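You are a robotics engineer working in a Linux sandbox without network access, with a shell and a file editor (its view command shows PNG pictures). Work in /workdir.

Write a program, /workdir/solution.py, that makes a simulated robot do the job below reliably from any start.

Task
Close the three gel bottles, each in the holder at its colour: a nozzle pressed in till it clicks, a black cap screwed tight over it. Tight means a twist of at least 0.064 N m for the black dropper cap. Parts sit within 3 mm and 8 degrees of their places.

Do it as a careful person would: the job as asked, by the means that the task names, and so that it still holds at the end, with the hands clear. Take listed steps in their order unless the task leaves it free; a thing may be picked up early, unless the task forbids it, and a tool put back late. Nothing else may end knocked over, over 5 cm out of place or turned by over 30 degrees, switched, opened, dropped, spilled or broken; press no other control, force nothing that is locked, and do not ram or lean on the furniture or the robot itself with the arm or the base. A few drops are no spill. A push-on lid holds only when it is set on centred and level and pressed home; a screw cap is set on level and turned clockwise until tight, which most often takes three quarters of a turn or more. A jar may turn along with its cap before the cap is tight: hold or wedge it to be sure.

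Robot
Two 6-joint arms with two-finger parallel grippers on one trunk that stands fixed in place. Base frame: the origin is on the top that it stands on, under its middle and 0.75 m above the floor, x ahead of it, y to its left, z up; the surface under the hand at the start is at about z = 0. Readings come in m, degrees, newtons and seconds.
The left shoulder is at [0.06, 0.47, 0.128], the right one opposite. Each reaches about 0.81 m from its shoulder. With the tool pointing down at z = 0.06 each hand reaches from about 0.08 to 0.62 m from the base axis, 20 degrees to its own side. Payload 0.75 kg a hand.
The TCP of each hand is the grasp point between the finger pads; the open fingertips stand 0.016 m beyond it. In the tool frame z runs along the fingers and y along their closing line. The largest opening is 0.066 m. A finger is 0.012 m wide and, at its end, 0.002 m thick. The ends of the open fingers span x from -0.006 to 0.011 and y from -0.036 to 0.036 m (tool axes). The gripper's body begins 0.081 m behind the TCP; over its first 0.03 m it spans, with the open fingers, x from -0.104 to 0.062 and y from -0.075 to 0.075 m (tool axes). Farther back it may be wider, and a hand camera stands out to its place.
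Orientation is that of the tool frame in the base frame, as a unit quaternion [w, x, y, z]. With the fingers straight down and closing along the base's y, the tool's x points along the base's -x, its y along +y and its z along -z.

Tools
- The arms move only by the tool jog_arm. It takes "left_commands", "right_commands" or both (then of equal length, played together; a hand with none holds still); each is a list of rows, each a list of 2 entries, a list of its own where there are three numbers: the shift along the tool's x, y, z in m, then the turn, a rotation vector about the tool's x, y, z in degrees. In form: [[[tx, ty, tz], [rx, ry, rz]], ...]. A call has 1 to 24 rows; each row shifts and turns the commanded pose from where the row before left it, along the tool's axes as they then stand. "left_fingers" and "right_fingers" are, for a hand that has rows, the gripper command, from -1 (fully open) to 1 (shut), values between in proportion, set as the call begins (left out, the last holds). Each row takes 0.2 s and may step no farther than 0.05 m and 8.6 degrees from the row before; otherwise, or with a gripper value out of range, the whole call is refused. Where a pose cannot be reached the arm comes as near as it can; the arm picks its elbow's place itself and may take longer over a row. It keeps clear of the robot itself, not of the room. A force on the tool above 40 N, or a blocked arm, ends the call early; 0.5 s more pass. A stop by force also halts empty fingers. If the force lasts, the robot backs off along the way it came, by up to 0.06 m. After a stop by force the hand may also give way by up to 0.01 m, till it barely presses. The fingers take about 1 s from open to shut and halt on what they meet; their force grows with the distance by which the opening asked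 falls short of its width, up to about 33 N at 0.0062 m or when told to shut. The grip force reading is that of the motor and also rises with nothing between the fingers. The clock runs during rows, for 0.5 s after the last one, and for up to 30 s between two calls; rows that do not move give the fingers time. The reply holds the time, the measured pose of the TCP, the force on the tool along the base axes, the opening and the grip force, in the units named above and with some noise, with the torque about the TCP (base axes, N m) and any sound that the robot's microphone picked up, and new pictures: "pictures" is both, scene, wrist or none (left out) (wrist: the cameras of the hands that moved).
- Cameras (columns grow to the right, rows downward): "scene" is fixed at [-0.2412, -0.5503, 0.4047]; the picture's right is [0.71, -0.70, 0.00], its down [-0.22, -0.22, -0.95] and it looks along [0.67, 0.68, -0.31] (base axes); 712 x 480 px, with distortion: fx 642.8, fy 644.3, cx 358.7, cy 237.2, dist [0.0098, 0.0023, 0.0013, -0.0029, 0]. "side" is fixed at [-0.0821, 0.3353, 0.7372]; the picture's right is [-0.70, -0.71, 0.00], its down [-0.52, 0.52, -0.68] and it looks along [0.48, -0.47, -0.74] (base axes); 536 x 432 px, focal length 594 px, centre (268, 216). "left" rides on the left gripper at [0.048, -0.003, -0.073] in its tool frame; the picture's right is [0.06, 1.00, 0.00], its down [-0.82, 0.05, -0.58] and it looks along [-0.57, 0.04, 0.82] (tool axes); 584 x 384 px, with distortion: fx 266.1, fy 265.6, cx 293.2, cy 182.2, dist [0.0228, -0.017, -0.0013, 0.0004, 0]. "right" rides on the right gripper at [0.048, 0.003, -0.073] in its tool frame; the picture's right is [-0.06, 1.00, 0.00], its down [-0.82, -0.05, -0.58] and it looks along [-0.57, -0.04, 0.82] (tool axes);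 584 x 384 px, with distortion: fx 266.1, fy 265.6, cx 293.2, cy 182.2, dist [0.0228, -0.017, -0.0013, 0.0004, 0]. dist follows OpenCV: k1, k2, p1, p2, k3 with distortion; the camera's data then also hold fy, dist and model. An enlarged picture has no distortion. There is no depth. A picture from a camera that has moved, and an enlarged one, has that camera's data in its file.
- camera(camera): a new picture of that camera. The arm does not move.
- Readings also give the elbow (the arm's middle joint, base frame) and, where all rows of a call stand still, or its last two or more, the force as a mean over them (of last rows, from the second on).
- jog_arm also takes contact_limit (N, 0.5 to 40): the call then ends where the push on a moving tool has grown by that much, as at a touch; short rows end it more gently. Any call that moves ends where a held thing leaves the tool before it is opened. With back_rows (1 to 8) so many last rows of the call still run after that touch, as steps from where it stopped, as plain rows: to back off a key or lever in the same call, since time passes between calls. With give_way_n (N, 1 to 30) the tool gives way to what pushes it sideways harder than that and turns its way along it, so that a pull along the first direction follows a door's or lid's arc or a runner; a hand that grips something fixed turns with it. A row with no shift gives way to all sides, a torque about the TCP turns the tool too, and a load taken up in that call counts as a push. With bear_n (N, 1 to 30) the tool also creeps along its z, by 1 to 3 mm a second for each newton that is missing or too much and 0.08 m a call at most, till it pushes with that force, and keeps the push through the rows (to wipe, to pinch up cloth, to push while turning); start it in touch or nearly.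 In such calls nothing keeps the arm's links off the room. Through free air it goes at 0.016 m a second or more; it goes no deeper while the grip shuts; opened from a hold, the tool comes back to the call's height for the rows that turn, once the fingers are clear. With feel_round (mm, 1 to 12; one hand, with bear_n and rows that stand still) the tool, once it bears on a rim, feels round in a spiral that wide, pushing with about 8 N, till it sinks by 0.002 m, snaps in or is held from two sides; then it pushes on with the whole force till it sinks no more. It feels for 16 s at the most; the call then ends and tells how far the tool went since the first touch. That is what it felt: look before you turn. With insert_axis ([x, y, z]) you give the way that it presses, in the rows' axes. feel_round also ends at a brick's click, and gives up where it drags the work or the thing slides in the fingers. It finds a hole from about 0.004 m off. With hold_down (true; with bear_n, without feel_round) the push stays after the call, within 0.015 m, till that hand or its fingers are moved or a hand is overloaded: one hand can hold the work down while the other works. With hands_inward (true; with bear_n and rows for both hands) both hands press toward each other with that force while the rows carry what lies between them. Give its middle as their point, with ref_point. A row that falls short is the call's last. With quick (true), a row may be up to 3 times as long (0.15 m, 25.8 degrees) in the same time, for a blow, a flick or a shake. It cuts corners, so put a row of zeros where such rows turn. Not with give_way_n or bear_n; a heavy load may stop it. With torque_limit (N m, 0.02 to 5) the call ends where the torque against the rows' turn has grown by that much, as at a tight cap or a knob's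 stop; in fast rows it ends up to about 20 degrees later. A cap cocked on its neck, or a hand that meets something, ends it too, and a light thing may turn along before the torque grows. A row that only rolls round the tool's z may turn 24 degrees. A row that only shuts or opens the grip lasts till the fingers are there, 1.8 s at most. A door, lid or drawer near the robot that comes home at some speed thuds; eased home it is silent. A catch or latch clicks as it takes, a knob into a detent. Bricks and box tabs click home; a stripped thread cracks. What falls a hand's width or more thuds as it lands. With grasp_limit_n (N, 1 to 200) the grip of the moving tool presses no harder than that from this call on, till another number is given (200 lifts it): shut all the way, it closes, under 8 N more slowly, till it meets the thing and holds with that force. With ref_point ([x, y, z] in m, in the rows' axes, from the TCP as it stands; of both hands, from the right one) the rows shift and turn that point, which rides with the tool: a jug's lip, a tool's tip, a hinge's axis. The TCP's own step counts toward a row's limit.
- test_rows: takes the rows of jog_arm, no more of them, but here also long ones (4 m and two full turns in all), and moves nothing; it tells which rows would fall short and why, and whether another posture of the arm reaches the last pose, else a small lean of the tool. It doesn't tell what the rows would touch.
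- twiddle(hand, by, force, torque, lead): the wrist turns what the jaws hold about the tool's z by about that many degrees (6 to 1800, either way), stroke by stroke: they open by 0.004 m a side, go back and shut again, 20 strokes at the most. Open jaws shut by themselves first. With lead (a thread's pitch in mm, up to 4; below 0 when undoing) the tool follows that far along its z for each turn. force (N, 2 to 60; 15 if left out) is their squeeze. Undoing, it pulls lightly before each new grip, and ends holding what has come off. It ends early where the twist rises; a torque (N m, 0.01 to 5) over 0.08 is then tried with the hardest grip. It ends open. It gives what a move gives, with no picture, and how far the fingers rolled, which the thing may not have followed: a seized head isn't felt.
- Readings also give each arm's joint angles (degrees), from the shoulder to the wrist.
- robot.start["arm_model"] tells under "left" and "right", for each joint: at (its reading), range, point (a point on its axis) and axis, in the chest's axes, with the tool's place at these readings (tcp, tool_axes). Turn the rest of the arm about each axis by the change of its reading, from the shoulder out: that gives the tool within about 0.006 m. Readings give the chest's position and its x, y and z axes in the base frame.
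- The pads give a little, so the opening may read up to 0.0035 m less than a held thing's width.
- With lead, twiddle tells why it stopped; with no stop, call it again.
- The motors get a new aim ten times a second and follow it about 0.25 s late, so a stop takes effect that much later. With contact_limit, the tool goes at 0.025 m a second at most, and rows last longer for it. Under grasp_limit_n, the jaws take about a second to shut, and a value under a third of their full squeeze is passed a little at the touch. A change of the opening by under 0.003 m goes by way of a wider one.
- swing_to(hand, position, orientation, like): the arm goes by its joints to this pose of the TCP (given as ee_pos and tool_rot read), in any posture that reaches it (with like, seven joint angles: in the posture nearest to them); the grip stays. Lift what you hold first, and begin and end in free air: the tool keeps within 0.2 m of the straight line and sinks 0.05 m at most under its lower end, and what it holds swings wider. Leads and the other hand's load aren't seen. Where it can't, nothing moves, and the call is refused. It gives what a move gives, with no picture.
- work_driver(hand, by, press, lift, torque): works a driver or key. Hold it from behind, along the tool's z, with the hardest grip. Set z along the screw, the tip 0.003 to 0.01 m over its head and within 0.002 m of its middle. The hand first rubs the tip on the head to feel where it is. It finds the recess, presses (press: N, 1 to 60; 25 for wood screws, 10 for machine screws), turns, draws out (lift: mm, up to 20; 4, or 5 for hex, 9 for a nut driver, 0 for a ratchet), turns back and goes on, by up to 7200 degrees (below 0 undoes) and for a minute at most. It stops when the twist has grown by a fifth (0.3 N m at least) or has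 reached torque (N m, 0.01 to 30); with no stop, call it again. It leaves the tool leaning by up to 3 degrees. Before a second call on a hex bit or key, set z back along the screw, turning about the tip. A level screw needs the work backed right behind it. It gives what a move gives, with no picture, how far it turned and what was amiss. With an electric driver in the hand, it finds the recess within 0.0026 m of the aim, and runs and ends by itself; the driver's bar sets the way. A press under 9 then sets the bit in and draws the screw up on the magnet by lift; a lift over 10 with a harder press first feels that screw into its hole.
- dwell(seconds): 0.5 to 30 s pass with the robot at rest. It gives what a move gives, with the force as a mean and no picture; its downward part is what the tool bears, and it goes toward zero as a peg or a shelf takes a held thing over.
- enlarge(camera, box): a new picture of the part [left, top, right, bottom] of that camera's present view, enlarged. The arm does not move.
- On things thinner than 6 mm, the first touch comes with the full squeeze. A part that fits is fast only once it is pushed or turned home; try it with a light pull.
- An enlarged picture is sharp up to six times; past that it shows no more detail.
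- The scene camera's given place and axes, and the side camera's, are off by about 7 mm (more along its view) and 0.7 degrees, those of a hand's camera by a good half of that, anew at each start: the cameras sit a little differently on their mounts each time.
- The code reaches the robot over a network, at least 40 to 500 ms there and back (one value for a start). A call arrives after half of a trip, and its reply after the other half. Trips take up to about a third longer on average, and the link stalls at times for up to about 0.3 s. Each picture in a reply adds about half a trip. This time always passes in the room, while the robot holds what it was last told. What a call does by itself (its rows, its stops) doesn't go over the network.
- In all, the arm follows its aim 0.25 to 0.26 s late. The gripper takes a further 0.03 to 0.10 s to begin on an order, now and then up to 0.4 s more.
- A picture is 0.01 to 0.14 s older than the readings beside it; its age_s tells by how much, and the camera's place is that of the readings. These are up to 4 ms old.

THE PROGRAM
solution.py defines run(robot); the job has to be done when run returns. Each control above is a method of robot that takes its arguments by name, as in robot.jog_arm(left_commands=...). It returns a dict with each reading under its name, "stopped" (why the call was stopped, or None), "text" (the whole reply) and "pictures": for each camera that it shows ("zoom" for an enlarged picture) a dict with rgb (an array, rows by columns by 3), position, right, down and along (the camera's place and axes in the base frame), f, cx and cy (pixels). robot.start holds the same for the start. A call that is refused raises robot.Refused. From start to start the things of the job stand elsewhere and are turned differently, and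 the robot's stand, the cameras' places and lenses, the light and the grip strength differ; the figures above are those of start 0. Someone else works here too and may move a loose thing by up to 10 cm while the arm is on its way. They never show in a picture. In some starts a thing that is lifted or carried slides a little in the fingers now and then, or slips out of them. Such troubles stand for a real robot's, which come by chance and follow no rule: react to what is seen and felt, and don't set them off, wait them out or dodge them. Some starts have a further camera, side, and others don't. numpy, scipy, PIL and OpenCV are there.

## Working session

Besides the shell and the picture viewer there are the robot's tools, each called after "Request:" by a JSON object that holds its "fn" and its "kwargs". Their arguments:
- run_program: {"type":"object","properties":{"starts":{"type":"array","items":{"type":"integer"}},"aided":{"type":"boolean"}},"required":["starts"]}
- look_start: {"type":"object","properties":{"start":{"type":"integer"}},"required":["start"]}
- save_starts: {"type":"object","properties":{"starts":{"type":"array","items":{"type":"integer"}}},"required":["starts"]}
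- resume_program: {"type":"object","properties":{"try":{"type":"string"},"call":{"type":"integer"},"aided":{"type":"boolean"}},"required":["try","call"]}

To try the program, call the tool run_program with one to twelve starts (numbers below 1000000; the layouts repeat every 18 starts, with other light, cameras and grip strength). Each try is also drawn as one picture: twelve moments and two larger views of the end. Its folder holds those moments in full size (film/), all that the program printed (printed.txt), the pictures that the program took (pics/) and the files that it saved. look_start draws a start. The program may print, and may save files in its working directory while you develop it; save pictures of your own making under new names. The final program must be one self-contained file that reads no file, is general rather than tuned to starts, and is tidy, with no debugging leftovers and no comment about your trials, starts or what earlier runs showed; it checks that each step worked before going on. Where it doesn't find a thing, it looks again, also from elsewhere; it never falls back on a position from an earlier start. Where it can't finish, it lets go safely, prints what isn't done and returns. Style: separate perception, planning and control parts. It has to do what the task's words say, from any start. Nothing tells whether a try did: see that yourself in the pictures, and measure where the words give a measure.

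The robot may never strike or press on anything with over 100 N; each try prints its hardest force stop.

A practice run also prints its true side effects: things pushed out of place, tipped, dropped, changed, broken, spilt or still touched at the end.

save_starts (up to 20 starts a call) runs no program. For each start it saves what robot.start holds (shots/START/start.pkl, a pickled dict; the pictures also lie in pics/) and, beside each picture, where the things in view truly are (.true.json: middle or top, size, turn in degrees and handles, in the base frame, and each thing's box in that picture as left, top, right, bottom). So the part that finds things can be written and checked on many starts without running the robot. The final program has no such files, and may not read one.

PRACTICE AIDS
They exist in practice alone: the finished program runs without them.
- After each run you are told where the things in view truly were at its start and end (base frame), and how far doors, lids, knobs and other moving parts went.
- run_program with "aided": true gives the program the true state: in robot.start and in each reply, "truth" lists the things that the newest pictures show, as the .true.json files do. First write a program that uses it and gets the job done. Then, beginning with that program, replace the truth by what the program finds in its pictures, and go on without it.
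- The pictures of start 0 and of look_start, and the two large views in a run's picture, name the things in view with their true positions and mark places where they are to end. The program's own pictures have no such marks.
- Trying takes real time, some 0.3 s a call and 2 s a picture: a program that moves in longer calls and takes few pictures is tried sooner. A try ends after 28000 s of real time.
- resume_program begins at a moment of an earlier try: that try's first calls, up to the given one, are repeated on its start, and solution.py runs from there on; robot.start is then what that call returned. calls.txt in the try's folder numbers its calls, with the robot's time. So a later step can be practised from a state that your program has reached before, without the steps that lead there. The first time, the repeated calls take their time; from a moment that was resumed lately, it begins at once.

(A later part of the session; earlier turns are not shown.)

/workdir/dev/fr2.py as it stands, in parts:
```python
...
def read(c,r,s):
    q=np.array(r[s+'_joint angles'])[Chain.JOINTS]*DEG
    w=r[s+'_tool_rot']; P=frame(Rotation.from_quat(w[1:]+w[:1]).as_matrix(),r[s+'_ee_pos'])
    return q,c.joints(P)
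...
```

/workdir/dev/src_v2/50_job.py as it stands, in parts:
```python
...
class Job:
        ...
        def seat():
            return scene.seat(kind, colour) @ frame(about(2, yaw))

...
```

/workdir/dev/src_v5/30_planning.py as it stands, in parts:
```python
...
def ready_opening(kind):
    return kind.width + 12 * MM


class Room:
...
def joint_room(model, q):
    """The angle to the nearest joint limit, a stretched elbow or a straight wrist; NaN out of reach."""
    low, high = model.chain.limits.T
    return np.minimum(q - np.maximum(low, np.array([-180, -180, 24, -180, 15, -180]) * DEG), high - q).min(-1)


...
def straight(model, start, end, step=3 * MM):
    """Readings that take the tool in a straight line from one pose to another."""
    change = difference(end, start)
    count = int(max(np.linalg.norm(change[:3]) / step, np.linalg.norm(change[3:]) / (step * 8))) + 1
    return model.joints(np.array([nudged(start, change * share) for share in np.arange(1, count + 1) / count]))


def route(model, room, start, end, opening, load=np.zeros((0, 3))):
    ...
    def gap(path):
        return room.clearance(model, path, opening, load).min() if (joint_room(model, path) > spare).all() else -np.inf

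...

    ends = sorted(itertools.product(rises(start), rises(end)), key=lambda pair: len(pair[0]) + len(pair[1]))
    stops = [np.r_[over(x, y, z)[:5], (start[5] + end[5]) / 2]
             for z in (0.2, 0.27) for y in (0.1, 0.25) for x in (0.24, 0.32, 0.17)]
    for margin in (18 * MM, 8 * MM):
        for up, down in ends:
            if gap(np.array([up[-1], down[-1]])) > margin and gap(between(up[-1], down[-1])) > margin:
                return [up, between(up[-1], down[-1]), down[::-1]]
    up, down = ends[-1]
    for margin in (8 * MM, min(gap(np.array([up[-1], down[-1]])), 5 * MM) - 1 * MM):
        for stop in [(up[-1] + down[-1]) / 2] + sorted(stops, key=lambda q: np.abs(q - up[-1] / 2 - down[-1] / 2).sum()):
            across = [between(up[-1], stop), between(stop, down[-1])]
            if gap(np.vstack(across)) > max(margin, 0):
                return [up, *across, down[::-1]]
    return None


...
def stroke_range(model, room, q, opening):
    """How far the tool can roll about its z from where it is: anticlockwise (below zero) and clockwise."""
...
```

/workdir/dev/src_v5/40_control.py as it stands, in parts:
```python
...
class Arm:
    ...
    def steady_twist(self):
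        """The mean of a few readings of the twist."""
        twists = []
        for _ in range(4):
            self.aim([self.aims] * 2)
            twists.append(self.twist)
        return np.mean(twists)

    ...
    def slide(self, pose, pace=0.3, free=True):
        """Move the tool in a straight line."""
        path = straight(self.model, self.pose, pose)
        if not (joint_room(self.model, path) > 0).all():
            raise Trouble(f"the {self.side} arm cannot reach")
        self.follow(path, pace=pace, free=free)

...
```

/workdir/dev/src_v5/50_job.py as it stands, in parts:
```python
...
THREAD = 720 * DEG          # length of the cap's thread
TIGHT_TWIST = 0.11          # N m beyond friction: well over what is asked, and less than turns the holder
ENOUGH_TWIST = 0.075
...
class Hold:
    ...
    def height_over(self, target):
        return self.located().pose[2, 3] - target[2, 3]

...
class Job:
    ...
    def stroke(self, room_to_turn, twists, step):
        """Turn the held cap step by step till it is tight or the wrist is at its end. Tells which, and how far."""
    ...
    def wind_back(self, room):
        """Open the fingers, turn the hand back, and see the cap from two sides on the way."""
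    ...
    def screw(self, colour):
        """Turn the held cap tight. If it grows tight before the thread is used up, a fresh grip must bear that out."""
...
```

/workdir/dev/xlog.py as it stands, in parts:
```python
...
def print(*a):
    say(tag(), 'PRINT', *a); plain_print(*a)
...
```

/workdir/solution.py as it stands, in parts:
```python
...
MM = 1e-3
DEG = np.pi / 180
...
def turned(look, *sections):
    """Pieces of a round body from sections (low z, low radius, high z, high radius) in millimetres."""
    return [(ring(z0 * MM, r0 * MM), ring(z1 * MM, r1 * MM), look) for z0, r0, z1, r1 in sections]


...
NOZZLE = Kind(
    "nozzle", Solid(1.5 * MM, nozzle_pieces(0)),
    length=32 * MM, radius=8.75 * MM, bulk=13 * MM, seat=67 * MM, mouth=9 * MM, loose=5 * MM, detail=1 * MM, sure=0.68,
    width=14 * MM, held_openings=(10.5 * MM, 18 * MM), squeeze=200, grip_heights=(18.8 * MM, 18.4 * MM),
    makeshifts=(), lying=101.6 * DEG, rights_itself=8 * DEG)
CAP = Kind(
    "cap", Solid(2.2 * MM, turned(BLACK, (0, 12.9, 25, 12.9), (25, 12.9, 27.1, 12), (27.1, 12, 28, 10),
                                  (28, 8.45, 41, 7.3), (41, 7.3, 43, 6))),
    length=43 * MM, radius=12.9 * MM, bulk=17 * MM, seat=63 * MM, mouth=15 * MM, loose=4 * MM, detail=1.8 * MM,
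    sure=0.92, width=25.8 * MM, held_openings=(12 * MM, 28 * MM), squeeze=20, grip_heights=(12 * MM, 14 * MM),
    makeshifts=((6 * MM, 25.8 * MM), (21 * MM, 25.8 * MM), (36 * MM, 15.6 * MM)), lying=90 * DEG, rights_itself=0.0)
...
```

```bash
cd /workdir && cat dev/src/50_job.py
```

```text
# ======================================================================================
# The job
# ======================================================================================

# Tool poses of the left hand for a look around (x, y, z, yaw, tilt); the right hand's mirror them.
SWEEP = [(0.16, 0.38, 0.21, -70, 20), (0.36, 0.38, 0.21, -90, 0), (0.36, 0.22, 0.21, -90, 0),
         (0.38, 0.10, 0.22, 180, 0), (0.16, 0.12, 0.21, -90, -10), (0.12, 0.24, 0.21, -30, 0),
         (0.28, 0.10, 0.23, 0, -10), (0.34, 0.04, 0.21, 90, -10)]
SWEEP_VARIANTS = [(0, 0, 0, 0, 0), (0, 0.03, -0.03, 35, 0), (0.02, 0.02, 0.03, -35, 10)]
PARKED = (0.24, 0.40, 0.26, 0, 0)

# Where to try the mouth of a pocket or a neck, in tool axes from where it was seen.
TRIALS = np.array([(0, 0, 0), (1.4, 0, 0), (-1.4, 0, 0), (0, 1.2, 0), (0, -1.2, 0), (2.8, 0, 0), (-2.8, 0, 0)]) * MM

THREAD = 720 * DEG          # length of the cap's thread
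TIGHT_TWIST = 0.11          # N m beyond friction: well over what is asked, and less than turns the holder
ENOUGH_TWIST = 0.075
TROUBLES = 12               # mishaps that are put up with for each kind of part
MOVES = 40                  # moves that are spent on each kind of part at most


def mirrored(side, x, y, z, yaw, tilt):
    sign = 1 if side == "left" else -1
    return frame(about(2, sign * yaw * DEG) @ DOWN @ about(1, -tilt * DEG), (x, sign * y, z))


@dataclass
class Hold:
    """A part between an arm's fingers, and its pose in the tool frame."""
    arm: Arm
    part: Part
    pose: np.ndarray
    origin: np.ndarray      # where it was picked up
    engaged: bool = False   # on its seat, where lifting it might take the bottle along

    @property
    def load(self):
        return apply(self.pose, self.part.kind.solid.corners[:, ::4].reshape(-1, 3))

    def located(self):
        self.part.pose = self.arm.pose @ self.pose
        return self.part

    def tool_for(self, target):
        return target @ inverse(self.pose)

    def height_over(self, target):
        return self.located().pose[2, 3] - target[2, 3]

    def feel(self):
        """Check the opening. It also tells whether a bottle is held by its faces or across its corners."""
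        kind, opening = self.part.kind, self.arm.opening
        if not kind.held_openings[0] < opening < kind.held_openings[1]:
            raise Trouble(f"the {self.part} is not firmly between the fingers")
        if kind.square and opening > 0.8 * kind.width:
            roll = np.arctan2(self.pose[1, 1], self.pose[1, 0]) - (opening > 1.15 * kind.width) * np.pi / 4
            self.pose = self.pose @ frame(about(2, wrap(roll, np.pi / 2)))

    def look(self):
        """Check how the part lies in the fingers. Returns the picture without the part."""
        view = self.arm.look()
        self.feel()
        seen = in_hand(self.located(), view)
        if seen.score < 0.5:
            raise Trouble(f"the {self.part} has turned in the fingers")
        self.pose = inverse(view.tool) @ seen.pose
        return masked([view], [self.located()])[0]


class Job:
    def __init__(self, robot):
        self.arms = {side: Arm(robot, side) for side in SIDES}
        self.models = {side: arm.model for side, arm in self.arms.items()}
        self.parked = {side: mirrored(side, *PARKED) for side in SIDES}
        self.variants = itertools.cycle(SWEEP_VARIANTS)
        self.scene = None
        self.hold = None
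        self.focus = None       # where to look after a mishap; None for everywhere

    # ---- Getting about

    def room(self, arm, without=()):
        return Room(self.scene, without, [self.parked[side] for side in SIDES if side != arm.side])

    def planner(self, part, colour):
        return Planner(self.models, self.scene, part, colour, self.parked)

    def go(self, arm, q):
        load = self.hold.load if self.hold and self.hold.arm is arm else np.zeros((0, 3))
        paths = route(arm.model, self.room(arm), arm.q, q, arm.opening, load) if np.isfinite(q).all() else None
        if paths is None:
            raise NoWay(f"no free way for the {arm.side} arm")
        arm.follow(*(path for path in paths if len(path) > 1))

    def park(self, arm):
        if np.linalg.norm(arm.pose[:3, 3] - self.parked[arm.side][:3, 3]) > 0.03:
            self.go(arm, arm.model.joints(self.parked[arm.side]))

    def take(self, side):
        """One arm, once the other is out of its way."""
        self.park(self.arms[SIDES[side == "left"]])
        return self.arms[side]

    def withdraw(self, arm):
        """Open the fingers a little, back them off, and open them wide."""
        arm.relax()
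        arm.grip(min(arm.opening + 13 * MM, WIDE_OPEN))
        arm.retreat(backed_off(arm.pose))
        arm.grip(WIDE_OPEN)

    # ---- Looking

    def picture_from(self, arm, q):
        """A list of one picture, or of none if the arm cannot get there."""
        try:
            self.go(arm, q)
        except NoWay:
            return []
        return masked([arm.look()], [self.hold.located()] if self.hold else [])

    def look_at(self, point, distance, count, side=None):
        """Pictures of a point from differing sides."""
        views = []
        for side in [side] if side else SIDES[::1 if point[1] > 0 else -1]:
            arm = self.arms[side]
            places, ways, costs = viewpoints(arm.model, self.room(arm), point, distance)
            while len(views) < count and np.isfinite(costs).any():
                best = (costs + 0.3 * np.abs(places - arm.q).max(1)).argmin()
                costs = costs + 8 * np.maximum(0.7 - np.linalg.norm(ways - ways[best], axis=1), 0)
                costs[best] = np.inf
                views += self.picture_from(self.take(side), places[best])
        return views

    def sweep(self):
        """Pictures of the whole table, each time from somewhat different places."""
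        views, variant = [], next(self.variants)
        for side in SIDES:
            arm = self.take(side)
            for place in np.add(SWEEP, variant):
                views += self.picture_from(arm, arm.model.joints(mirrored(side, *place)))
        return views

    def survey(self):
        """Calibrate the arms and find everything."""
        for _ in SWEEP_VARIANTS:
            views = self.sweep()
            for pair in holder_dots(views)[:1]:
                for side in SIDES[::-1]:
                    views += self.look_at(pair.holder[:3, 3] + UP * HOLDER_TOP, 0.25, 2, side)
                self.scene = Calibration(self.models, views).solve()
            if self.scene:
                break
            for model in self.models.values():
                model.errors = np.zeros(9)
        else:
            raise Trouble("the holder cannot be found")
        review(self.scene, views)
        for _ in SWEEP_VARIANTS[1:]:
            if self.scene.missing():
                views += self.sweep()
                review(self.scene, views)

    def look_closer(self, part):
        """Make sure how a part lies."""
        self.focus = part.middle
        views = self.look_at(part.middle, 0.17, 3)
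        seen = settle(scan(part, views, 2 * part.kind.detail, 2 * MM), views, self.scene) if views[1:] else part
        if seen.score < part.kind.sure - 0.1:
            seen = max(seen, examine(part.kind, part.colour, part.middle, views, self.scene), key=lambda p: p.score)
        self.update(part, seen if seen.score > LIKELY else None)

    def update(self, part, seen):
        """Note where a loose part has been seen, or that it is gone."""
        if not seen:
            self.scene.loose.remove(part)
            self.scene.vacant.append(part.middle)
            raise Trouble(f"the {part} is not where it was")
        part.pose, part.score = seen.pose, seen.score

    # ---- Picking and putting

    def choose(self, kind):
        """The next part to move, the colour of its stack, and the move."""
        pairs = [(part, colour) for colour in self.scene.lacking(kind) for part in self.scene.loose
                 if part.kind is kind and part.colour in (None, colour)]
        pairs.sort(key=lambda pair: (not pair[0].upright,
                                     np.linalg.norm(pair[0].middle - self.scene.seat(kind, pair[1])[:3, 3])))
        for part in dict.fromkeys(part for part, _ in pairs):
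            if not (part.upright and part.score > LIKELY or self.scene.seated(part)):
                self.look_closer(part)
            for colour in [colour for other, colour in pairs if other is part]:
                move = self.planner(part, colour).next_move()
                if move:
                    return part, colour, move
        self.focus = None
        raise Trouble(f"there is no way to grip a {kind.name}" if pairs else f"a {kind.name} is missing")

    def grasp(self, part, move):
        arm, kind, pads = self.take(move.side), part.kind, UP * GRIP_DEPTH
        grip = frame(about(2, move.spin)) @ move.grip
        self.focus = part.middle
        self.go(arm, arm.model.joints(backed_off(part.pose @ grip)))
        self.update(part, confirm(part, [arm.look()], self.scene))
        self.scene.loose.remove(part)
        arm.grip(move.opening)
        arm.approach(part.pose @ grip)
        arm.trim(pads, apply(part.pose @ grip, pads), 0.7 * MM, 1 * MM)
        hold = Hold(arm, part, centred(inverse(arm.pose) @ part.pose, inverse(grip)), part.pose)
        arm.grip(0, kind.squeeze)
        arm.sounds = ""
        hold.feel()
        if move.last and not -3.5 * MM < arm.opening - kind.width < 0.7 * MM:
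            raise Trouble(f"the {part} is not gripped squarely")
        self.hold = hold

    def lift(self):
        arm = self.hold.arm
        arm.retreat(shifted(arm.pose, UP * HOVER))
        self.hold.look()

    def carry(self, tool):
        """Bring the hand with the held part to a pose. Returns a picture from there."""
        arm = self.hold.arm
        self.focus = tool[:3, 3]
        self.go(arm, arm.model.joints(tool))
        return self.hold.look()

    def put(self, target):
        """Set the held part down on the table or the board."""
        hold = self.hold
        self.carry(hold.tool_for(shifted(target, UP * HOVER)))
        self.scene.blocked.append(target[:3, 3])
        hold.arm.approach(hold.tool_for(shifted(target, UP * 2 * MM)))
        self.scene.blocked.pop()
        self.set_down()

    def set_down(self):
        """Let the held part sink till it rests, and leave it there."""
        self.hold.arm.bear(2.5)
        part = self.hold.located()
        if lean(part.pose) < 20 * DEG:
            part.pose = level_frame(*part.middle[:2], self.scene.floor(part.middle), heading(part.pose))
        self.release(self.scene.loose)

    def release(self, pile):
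        arm, part, self.hold = self.hold.arm, self.hold.part, None
        pile.append(part)
        self.withdraw(arm)

    # ---- Assembly

    def sight_seat(self, colour, yaw):
        """Hover beside the held part's seat, so that the camera looks down on it, and tell where it is."""
        hold, scene, kind = self.hold, self.scene, self.hold.part.kind
        for _ in range(3):
            tool = hold.tool_for(scene.seat(kind, colour) @ level_frame(0, 0, kind.mouth + 34 * MM, yaw))
            if kind is not BOTTLE:
                aside = np.array([tool @ frame(position=(-x * MM, 0, 0)) for x in (24, 16, 8, 0)])
                tool = aside[(strain(hold.arm.model, self.room(hold.arm), aside, kind.width) + np.arange(4)).argmin()]
            view = self.carry(tool)
            if not (track_holder(scene, [view]) if kind is BOTTLE else track_stack(scene, colour, view)):
                break
            seat = scene.seat(kind, colour) @ frame(about(2, yaw))
            if np.linalg.norm((seat - hold.located().pose)[:2, 3]) < 40 * MM:
                return seat
        raise Trouble("the holder is not where it was")

    def insert(self, colour, target):
        """Lower the held part into its pocket, or into or over the bottle's neck."""
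        hold, arm, kind = self.hold, self.hold.arm, self.hold.part.kind
        seat = self.sight_seat(colour, heading(inverse(self.scene.seat(kind, colour)) @ target))
        if np.pi - lean(hold.pose) > 12 * DEG:
            raise Trouble(f"the {hold.part} has turned in the fingers")
        if kind is not BOTTLE:
            arm.slide(hold.tool_for(shifted(seat, UP * (kind.mouth + 27 * MM))))
        foot, move = hold.pose[:3, 3], arm.approach
        for offset in TRIALS:
            move(hold.tool_for(shifted(seat, UP * (kind.mouth + 5 * MM))))
            mouth, move = apply(seat, UP * kind.mouth) + arm.pose[:3, :3] @ offset, arm.slide
            arm.trim(foot, mouth - arm.way_down(foot) * 5 * MM, 0.5 * MM, 1.5 * MM)
            arm.lower(hold.height_over(seat) - kind.mouth + 2.5 * MM)
            arm.bear(3.5)
            hold.feel()
            if self.click_in(seat) if kind is NOZZLE else self.sink_in(seat):
                hold.engaged = True
                return
        raise Trouble(f"the {hold.part} does not go in")

    def sink_in(self, seat):
        """Let a bottle or a cap down till it rests. Tells whether it got in."""
        hold, kind = self.hold, self.hold.part.kind
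        if kind.loose + 4 * MM < hold.height_over(seat) < kind.mouth - 3 * MM:
            hold.arm.slide(hold.tool_for(shifted(seat, UP * (kind.loose + 2 * MM))), pace=0.15, free=False)
            hold.arm.bear(3)
        return hold.height_over(seat) < 12 * MM

    def click_in(self, seat):
        """Press a nozzle till it clicks, and no harder. Tells whether it did; if not, it stands on the rim."""
        hold, arm = self.hold, self.hold.arm
        with contextlib.suppress(Trouble):
            for force in (9, 13, 17, 21, 25):
                if "snap" in arm.sounds or (force > 17 and hold.height_over(seat) > NOZZLE.mouth - 2 * MM):
                    break
                arm.press(force)
        if "snap" not in arm.sounds and (hold.engaged or hold.height_over(seat) < NOZZLE.loose - 2 * MM):
            hold.engaged = True
            raise Trouble("the nozzle does not click")
        return "snap" in arm.sounds

    def stroke(self, room_to_turn, twists, step):
        """Turn the held cap step by step till it is tight or the wrist is at its end. Tells which, and how far."""
        arm, turned_by, loaded = self.hold.arm, 0.0, 0
        for count in itertools.count():
            angle = 3 * DEG if loaded else step(turned_by)
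            if turned_by + angle > room_to_turn:
                return False, turned_by
            if count % 12 == 0:
                arm.press(3)
            friction = np.median(twists)
            arm.roll(angle)
            turned_by += angle
            twists.append(arm.twist)
            loaded = loaded + 1 if arm.twist - friction > ENOUGH_TWIST else 0
            if loaded and arm.steady_twist() - friction > (TIGHT_TWIST if loaded < 6 else ENOUGH_TWIST):
                return True, turned_by

    def wind_back(self, room):
        """Open the fingers, turn the hand back, and see the cap from two sides on the way."""
        hold, arm = self.hold, self.hold.arm
        cap = replace(hold.part, pose=level_frame(*hold.located().pose[:3, 3]))
        arm.relax()
        arm.grip(ready_opening(CAP))
        back, views = stroke_range(arm.model, room, arm.q, ready_opening(CAP))[0], []
        for angle in (min(back + np.pi, 0), max(back, -np.pi)):
            arm.roll(angle)
            views.append(arm.look())
        cap = refine(cap, views, spread(3 * MM, 0.5 * DEG))
        hold.pose = inverse(arm.pose) @ level_frame(*cap.pose[:3, 3])

    def regrip(self):
        """Close the fingers on the cap again, with the hand level and centred on it."""
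        hold, arm, pads = self.hold, self.hold.arm, UP * GRIP_DEPTH
        cap = hold.located().pose
        middle = apply(cap, UP * CAP.grip_heights[0])
        if np.pi - lean(arm.pose) > 1.5 * DEG:
            arm.slide(frame(align(arm.pose[:3, 2], -UP) @ arm.pose[:3, :3], middle) @ frame(position=-pads), pace=0.1)
        arm.trim(pads, middle, 0.6 * MM, 2 * MM)
        hold.pose = inverse(arm.pose) @ cap
        arm.grip(0, CAP.squeeze)
        hold.feel()

    def screw(self, colour):
        """Turn the held cap tight. If it grows tight before the thread is used up, a fresh grip must bear that out."""
        arm, twists, total, was_tight = self.hold.arm, [0.03] * 3, 0.0, False
        room = self.room(arm, self.scene.stacks[colour])

        def step(turned_by):
            near_end = was_tight and turned_by < 30 * DEG or -60 * DEG < total + turned_by - THREAD < 60 * DEG
            return (5 if near_end else 10) * DEG

        for _ in range(25):
            tight, angle = self.stroke(stroke_range(arm.model, room, arm.q, ready_opening(CAP))[1], twists, step)
            total += angle
            self.wind_back(room)
            if tight and (total > 0.92 * THREAD or was_tight and angle < 30 * DEG):
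                if self.hold.height_over(self.scene.seat(CAP, colour)) < CAP.loose:
                    return
            if total > 2 * THREAD:
                break
            was_tight = tight
            self.regrip()
        raise Trouble("the cap does not get tight")

    def advance(self, kind):
        """Make one move: bring a part to its stack and fasten it there, or to a place from where that is easier."""
        part, colour, move = self.choose(kind)
        seated = self.scene.seated(part)
        self.grasp(part, move)
        if seated:
            self.hold.engaged, colour = True, seated
            if kind is NOZZLE:
                self.click_in(self.scene.seat(kind, colour))
        else:
            self.lift()
            target = unspun(move.target, inverse(self.hold.pose))
            if not move.last:
                return self.put(target)
            self.insert(colour, target)
        if kind is CAP:
            self.screw(colour)
        part.pose = self.scene.seat(kind, colour)
        self.release(self.scene.stacks[colour])

    # ---- The whole

    def get_clear(self):
        """Take the hands away from the work after a mishap."""
        if self.hold:
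            arm = self.hold.arm
            arm.rest()
            if arm.opening < 1.5 * MM:
                self.hold, self.focus = None, arm.pose[:3, 3]
            elif self.hold.engaged:
                self.hold.located()
                self.release(self.scene.loose)
            else:
                arm.retreat(shifted(arm.pose, UP * max(0.16 - arm.pose[2, 3], 0.01)))
        for arm in self.arms.values():
            if arm.opening < WIDE_OPEN - 2 * MM and not (self.hold and self.hold.arm is arm):
                self.withdraw(arm)

    def let_go(self):
        """Put down what is still held, on a free spot or else where it came from."""
        hold, arm = self.hold, self.hold.arm
        planner = self.planner(hold.part, hold.part.colour or COLOURS[0])
        target = planner.resting_place(arm.side, inverse(hold.pose), arm.opening + 12 * MM)
        target = hold.origin if target is None else target
        self.go(arm, arm.model.joints(hold.tool_for(shifted(target, UP * HOVER))))
        arm.slide(hold.tool_for(shifted(target, UP * 2 * MM)), pace=0.15, free=False)
        hold.part.score = 0.0
        self.set_down()

    def recover(self, thorough):
        """Get clear, look at how things are now, and put down what is still held."""
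        self.get_clear()
        side, views = self.hold and self.hold.arm.side, []
        if self.focus is not None:
            views = self.look_at(np.r_[self.focus[:2], HOLDER_TOP], 0.26, 4, side)
        if not self.hold and (thorough or not views):
            views += self.sweep()
        if views:
            review(self.scene, views, self.hold and self.hold.part)
        if self.hold:
            self.let_go()

    def work(self):
        """Go on till every stack is complete. A kind of part that gives much trouble is left for later."""
        moves, troubles, in_a_row = Counter(), Counter(), 0

        def due():
            kinds = [kind for kind in KINDS
                     if self.scene.lacking(kind) and moves[kind] < MOVES and troubles[kind] < TROUBLES]
            return min(kinds, key=lambda kind: troubles[kind] // (TROUBLES // 2), default=None)

        while kind := due():
            try:
                if in_a_row:
                    self.recover(thorough=in_a_row > 1)
                    kind = due() or kind
                moves[kind] += 1
                self.advance(kind)
                in_a_row = 0
            except Trouble as trouble:
                print(f"Looking again: {trouble}.")
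                troubles[kind] += 1
                in_a_row += 1

    def retire(self):
        """Leave nothing in the hands, and the hands clear of everything."""
        for _ in range(3):
            try:
                self.get_clear()
                if self.hold:
                    self.let_go()
                for arm in self.arms.values():
                    self.park(arm)
                return
            except Trouble as trouble:
                print(f"Trying another way to leave: {trouble}.")

    def undone(self):
        stacks = self.scene.stacks if self.scene else dict.fromkeys(COLOURS, [])
        wants = ("is not in the holder", "has no nozzle clicked in", "has no cap screwed tight")
        return [f"the {colour} bottle {want}" for colour, stack in stacks.items() for want in wants[len(stack):]]


def run(robot):
    job = Job(robot)
    try:
        job.survey()
        job.work()
    except Trouble as trouble:
        print(f"Giving up: {trouble}.")
    job.retire()
    print(f"Not done: {'; '.join(job.undone())}." if job.undone() else "All three bottles are closed.")
```

```bash
cd /workdir && cat dev/build.py && cat dev/xlog.py && cat > dev/lint.py <<'E'
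import ast,sys,re,collections
src=open(sys.argv[1]).read()
t=ast.parse(src)
for i,l in enumerate(src.splitlines(),1):
    if len(l)>120: print("long",i,len(l),l.strip()[:80])
    if l.rstrip()!=l: print("trail",i)
uses=collections.Counter()
for n in ast.walk(t):
    if isinstance(n,ast.Name) and isinstance(n.ctx,ast.Load): uses[n.id]+=1
    if isinstance(n,ast.Attribute) and isinstance(n.ctx,ast.Load): uses[n.attr]+=1
for n in ast.walk(t):
    if isinstance(n,(ast.FunctionDef,ast.ClassDef)) and not uses[n.name] and not n.name.startswith('__'): print("unused def",n.name,n.lineno)
    if isinstance(n,ast.Name) and isinstance(n.ctx,ast.Store) and not uses[n.id] and n.id!='_': print("unused name",n.id,n.lineno)
    if isinstance(n,ast.Attribute) and isinstance(n.ctx,ast.Store) and not uses[n.attr]: print("unused attr",n.attr,n.lineno)
    if isinstance(n,(ast.Import,ast.ImportFrom)):
        for a in n.names:
            if not uses[a.asname or a.name]: print("unused import",a.name)
    if isinstance(n,ast.FunctionDef):
        loads={m.id for m in ast.walk(n) if isinstance(m,ast.Name) and isinstance(m.ctx,ast.Load)}
        for a in n.args.args:
            if a.arg not in loads and a.arg!='self': print("unused arg",n.name,a.arg)
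        for m in ast.walk(n):
            if isinstance(m,ast.Name) and isinstance(m.ctx,ast.Store) and m.id not in loads and m.id!='_': print("unused local",n.name,m.id,m.lineno)
E
python3 dev/build.py && python3 dev/lint.py dev/sol.py
```

```text
import glob,sys
def source(): return ''.join(open(f).read() for f in sorted(glob.glob('/workdir/dev/src/*.py')))
if __name__=='__main__':
    H=open('/workdir/dev/harness.py').read()
    open('/workdir/dev/sol.py','w').write(source()+H.replace("LOG = open('log.txt', 'w')","LOG = None"))
    if len(sys.argv)>1:
        open('/workdir/solution.py','w').write(source()+(H+open(sys.argv[1]).read() if sys.argv[1]!='final' else ''))

# ---------------------------------------------------------------- development logging
def d6(a, b):
    d = difference(a, b); return np.r_[d[:3] * 1000, d[3:] / DEG].round(1)
R = [None]
def tag(): return f"{R[0].n:4d} {R[0].last.get('clock', 0):6.0f}"
def spy(owner, name, after=None, before=None):
    plain = owner[name] if isinstance(owner, dict) else getattr(owner, name)
    def wrapped(*a, **k):
        keep = before(*a, **k) if before else None
        out = plain(*a, **k)
        if after: after(out, keep, *a, **k)
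        return out
    owner.__setitem__(name, wrapped) if isinstance(owner, dict) else setattr(owner, name, wrapped)
G = globals()
def pos(p): return f"{p} {(p.middle * 1000).round()} lean {lean(p.pose) / DEG:.0f} sc {p.score:.2f}"
spy(G, 'in_hand', lambda out, keep, part, view: say(tag(), '  in_hand', d6(inverse(view.tool) @ out.pose, inverse(view.tool) @ part.pose), f'{out.score:.2f}', 'foot', ((inverse(view.tool) @ out.pose)[:3, 3] * 1000).round(1), 'op', round(view.opening * 1000, 1)))
spy(G, 'confirm', lambda out, keep, part, views, scene: say(tag(), '  confirm', part, len(views), *((d6(out.pose, part.pose), f'{out.score:.2f}') if out else ('GONE',))))
spy(G, 'track_holder', lambda out, keep, scene, views: say(tag(), '  holder', out, d6(scene.holder, keep), f"{fixture_score('holder', scene.holder, masked(views, scene.parts)):.2f}"), lambda scene, views: scene.holder)
spy(G, 'track_stack', lambda out, keep, scene, c, view: say(tag(), '  stack', out, d6(scene.stacks[c][0].pose, keep)), lambda scene, c, view: scene.stacks[c][0].pose)
spy(G, 'review', lambda out, keep, scene, views, held=None: say(tag(), 'review', len(views), '; '.join(pos(p) for p in scene.loose if p not in keep), 'missing', [(k.name, c, n) for k, c, n in scene.missing(held)], 'cpu', round(time.process_time())), lambda scene, *a: list(scene.loose))
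spy(Calibration, 'solve', lambda out, keep, c: say(tag(), 'calibration', bool(out), round(c.agreement(), 2) if 'board' in c.places else None, [(m.errors / DEG).round(1) for m in c.models.values()], 'leaflet', out and out.leaflet is not None))
spy(Arm, 'trim', lambda out, keep, arm, point, target, *a: say(tag(), '  trim', keep[0], '->', ((apply(arm.pose, point) - target) * 1000).round(1), 'calls', R[0].n - keep[1]), lambda arm, point, target, *a: (((apply(arm.pose, point) - target) * 1000).round(1), R[0].n))
J = [None]
def rel(arm, what):
    job = J[0]; h = job.hold; txt = ''
    if h:
        P = arm.pose @ h.pose; seats = [job.scene.seat(h.part.kind, c) for c in job.scene.lacking(h.part.kind)]
        s = min(seats, key=lambda s: np.linalg.norm((s - P)[:2, 3]))
        txt = f"foot {((P - s)[:3, 3] * 1000).round(1) if np.linalg.norm((s - P)[:2, 3]) < .015 else (P[:3, 3] * 1000).round(1)} lean {lean(P) / DEG:.1f}"
    say(tag(), '  ' + what, txt, 'op', round(arm.opening * 1000, 1), 'F', arm.reply[arm.side + '_force'], arm.reply.get('heard') or '')
spy(Arm, 'press', lambda out, keep, arm, f, **k: rel(arm, f'press {f}'))
spy(Arm, 'lower', lambda out, keep, arm, d: rel(arm, f'lower {d * 1000:.1f}'))
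spy(Arm, 'grip', lambda out, keep, arm, o, f=200: o == 0 and rel(arm, 'shut'))
spy(Arm, 'steady_twist', lambda out, keep, arm: say(tag(), '  steady', round(out, 3)))
spy(Arm, 'jog', lambda out, keep, arm, *a, **k: (arm.reply['stopped'] or arm.reply.get('heard')) and say(tag(), '  !!', arm.side, arm.reply['stopped'], arm.reply.get('heard')))
spy(Job, 'stroke', lambda out, keep, job, room, tw, st: (say(tag(), '  stroke', out[0], round(out[1] / DEG), 'of', round(room / DEG), 'med', round(np.median(tw), 3), ' '.join(f'{t * 100:.0f}' for t in tw[keep:][-12:]), 'tilt', round((np.pi - lean(job.hold.arm.pose)) / DEG, 1)), rel(job.hold.arm, 'end')), lambda job, room, tw, st: len(tw))
def cap_seen(out, keep, part, views, *a):
    job = J[0]
    if job.hold and job.hold.engaged and len(views) == 2:
        s = min((job.scene.seat(CAP, c) for c in job.scene.lacking(CAP)), key=lambda s: np.linalg.norm((s - out.pose)[:2, 3]))
        say(tag(), '  cap seen', d6(out.pose, part.pose), f'{out.score:.2f}', 'vs seat', ((out.pose - s)[:3, 3] * 1000).round(1))
spy(G, 'refine', cap_seen)
spy(Job, 'look_closer', lambda out, keep, job, p: say(tag(), 'closer', d6(p.pose, keep), pos(p)), lambda job, p: p.pose)
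def on_pick(job, part, move):
    checkpoint(job, R[0], str(R[0].n))
    say(tag(), 'PICK', pos(part), move.side, f'slant {move.slant / DEG:.0f} h {apply(move.grip, UP * GRIP_DEPTH)[2] * 1000:.0f} op {move.opening * 1000:.0f} cost {move.cost:.1f}', 'last' if move.last else f'to {(move.target[:3, 3] * 1000).round()} lean {lean(move.target) / DEG:.0f}')
spy(Job, 'grasp', before=on_pick)
spy(Job, 'release', lambda out, keep, job, pile: say(tag(), 'PUT' if pile is job.scene.loose else 'DONE', [len(s) for s in job.scene.stacks.values()]))
spy(Job, 'recover', before=lambda job, thorough: say(tag(), 'RECOVER', thorough, job.focus, job.hold and job.hold.part))
spy(Job, 'let_go', before=lambda job: say(tag(), 'LET GO'))
plain_print = print
def print(*a):
    say(tag(), 'PRINT', *a); plain_print(*a)
spy(Job, '__init__', lambda out, keep, job, robot: J.__setitem__(0, job))
plain_run = run
RESUME = None
def run(robot):
    R[0] = robot = Proxy(robot)
    try:
        if RESUME:
            job = J[0] = restore(RESUME, robot); job.variants = itertools.cycle(SWEEP_VARIANTS[1:] + SWEEP_VARIANTS[:1])
            job.work(); job.retire()
            print(job.undone())
        else: plain_run(robot)
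    except Exception:
        say(traceback.format_exc()); plain_print(traceback.format_exc()[-400:])
    say(tag(), 'END cpu', round(time.process_time()))
def true_of(name, point):
    T = [t for t in R[0].last.get('truth') or [] if name in t['name'] and 'centre' in t]
    return min(T, key=lambda t: np.linalg.norm(np.array(t['centre']) - point)) if T else None
def true_err(part):
    c = apply(part.pose, UP * part.kind.length / 2)
    t = true_of({'cap': 'cap', 'nozzle': 'nozzle', 'bottle': 'bottle'}[part.kind.name], c)
    return (c - t['centre']) * 1000 if t else np.full(3, np.nan)
def seat_truth(out, keep, job, colour, *a):
    if R[0].last.get('truth'):
        e = true_err(job.hold.located()); st = job.scene.stacks[colour]; t = true_of('holder', job.scene.holder[:3, 3])
        f = true_err(st[0]) if st else (job.scene.holder[:3, 3] + UP * .022 - t['centre']) * 1000 if t and 'centre' in t else np.zeros(3)
        Rt = job.hold.arm.pose[:3, :3]
        say(tag(), '  TRUE', job.hold.part.kind.name, 'part', e.round(1), 'seat', f.round(1), 'rel(tool)', ((e - f) @ Rt).round(1))
spy(Job, 'sight_seat', seat_truth)

import io, weakref
CASES = open('cases.pkl', 'wb')
def seen_view(out, keep, arm):
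    out.n = R[0].n; IMAGES[id(out.image)] = ((R[0].n, arm.side),)
spy(Arm, 'look', seen_view)
def case(name):
    def dump(*a, **k):
        f = io.BytesIO(); CasePick(f).dump(a); pickle.dump((R[0].n, name, None, f.getvalue()), CASES); CASES.flush()
    spy(G, name, before=dump)
for name in ('track_holder', 'confirm', 'review', 'in_hand', 'track_stack'): case(name)

spy(G, 'absent', lambda out, keep, part, views, scene: out and say(tag(), 'ABSENT', pos(part)))
long 1391 121 for stop in [(up[-1] + down[-1]) / 2] + sorted(stops, key=lambda q: np.abs(q - u
long 1726 123 path = path[np.logical_and.accumulate(joint_room(self.model, path) > min(joint_r
long 2297 172 slim['pictures'] = {c: dict(p, rgb=cv2.imencode('.png', np.asarray(p['rgb'], np.
long 2307 131 if isinstance(o, type) and globals().get(o.__name__) is o and o.__module__ == Ki
long 2310 134 return copy.copyreg._reconstructor if False else __import__('copyreg')._reconstr
unused import os
unused import json
unused import traceback
unused import glob
unused def checkpoint 2312
unused def restore 2315
unused def CasePick 2332
unused def read_cases 2338
unused local read_cases kw 2340
unused def reducer_override 2308
unused def persistent_load 2317
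unused def persistent_load 2342
unused attr truth 2293
```

```bash
cd /workdir && python3 - <<'E'
import re
def sub(f,a,b):
    s=open(f).read(); assert s.count(a)==1,(f,a,s.count(a)); open(f,'w').write(s.replace(a,b))
sub('dev/src/30_planning.py','''    up, down = ends[-1]
    for margin in (8 * MM, min(gap(np.array([up[-1], down[-1]])), 5 * MM) - 1 * MM):
        for stop in [(up[-1] + down[-1]) / 2] + sorted(stops, key=lambda q: np.abs(q - up[-1] / 2 - down[-1] / 2).sum()):
''','''    up, down = ends[-1]
    midway = (up[-1] + down[-1]) / 2
    for margin in (8 * MM, min(gap(np.array([up[-1], down[-1]])), 5 * MM) - 1 * MM):
        for stop in sorted([midway] + stops, key=lambda q: np.abs(q - midway).sum()):
''')
sub('dev/src/40_control.py','''        path = straight(self.model, self.pose, pose)
        path = path[np.logical_and.accumulate(joint_room(self.model, path) > min(joint_room(self.model, self.q), 0) - DEG)]
''','''        path, spare = straight(self.model, self.pose, pose), min(joint_room(self.model, self.q), 0) - DEG
        path = path[np.logical_and.accumulate(joint_room(self.model, path) > spare)]
''')
sub('dev/src/50_job.py','''        """Turn the held cap step by step till it is tight or the wrist is at its end. Tells which, and how far."""
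''','''        """Turn the held cap step by step till it is tight or the wrist is at its end.

        Returns the twist that it bore if it is tight, else zero, and how far it was turned.
        """
''')
sub('dev/src/50_job.py','''                return False, turned_by
''','''                return 0.0, turned_by
''')
sub('dev/src/50_job.py','''            if loaded and arm.steady_twist() - friction > (TIGHT_TWIST if loaded < 6 else ENOUGH_TWIST):
                return True, turned_by
''','''            if loaded and (twist := arm.steady_twist() - friction) > (TIGHT_TWIST if loaded < 6 else ENOUGH_TWIST):
                return twist, turned_by
''')
sub('dev/src/50_job.py','''            tight, angle = self.stroke(stroke_range(arm.model, room, arm.q, ready_opening(CAP))[1], twists, step)
            total += angle
            self.wind_back(room)
            if tight and (total > 0.92 * THREAD or was_tight and angle < 30 * DEG):
                if self.hold.height_over(self.scene.seat(CAP, colour)) < CAP.loose:
                    return
            if total > 2 * THREAD:
                break
            was_tight = tight
''','''            twist, angle = self.stroke(stroke_range(arm.model, room, arm.q, ready_opening(CAP))[1], twists, step)
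            total += angle
            self.wind_back(room)
            if twist and (total > 0.92 * THREAD or was_tight and angle < 30 * DEG):
                if self.hold.height_over(self.scene.seat(CAP, colour)) < CAP.loose:
                    print(f"The {colour} bottle's cap is tight at {twist:.3f} N m.")
                    return
            if total > 2 * THREAD:
                break
            was_tight = twist > 0
''')
sub('dev/src/50_job.py','''        if kind is CAP:
            self.screw(colour)
        part.pose''','''        if kind is NOZZLE:
            print(f"The {colour} bottle's nozzle has clicked in.")
        if kind is CAP:
            self.screw(colour)
        part.pose''')
E
python3 dev/build.py final && python3 dev/lint.py solution.py && cp solution.py dev/solution_022.py && wc solution.py; python3 -V; ls; python3 -c "
print([ (s, s%18) for s in range(5004,5022)])"
```

```text
unused def run 2280
  2288  13461 110353 solution.py
Python 3.13.15
dev
pics
runs
shots
solution.py
start0
[(5004, 0), (5005, 1), (5006, 2), (5007, 3), (5008, 4), (5009, 5), (5010, 6), (5011, 7), (5012, 8), (5013, 9), (5014, 10), (5015, 11), (5016, 12), (5017, 13), (5018, 14), (5019, 15), (5020, 16), (5021, 17)]
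```

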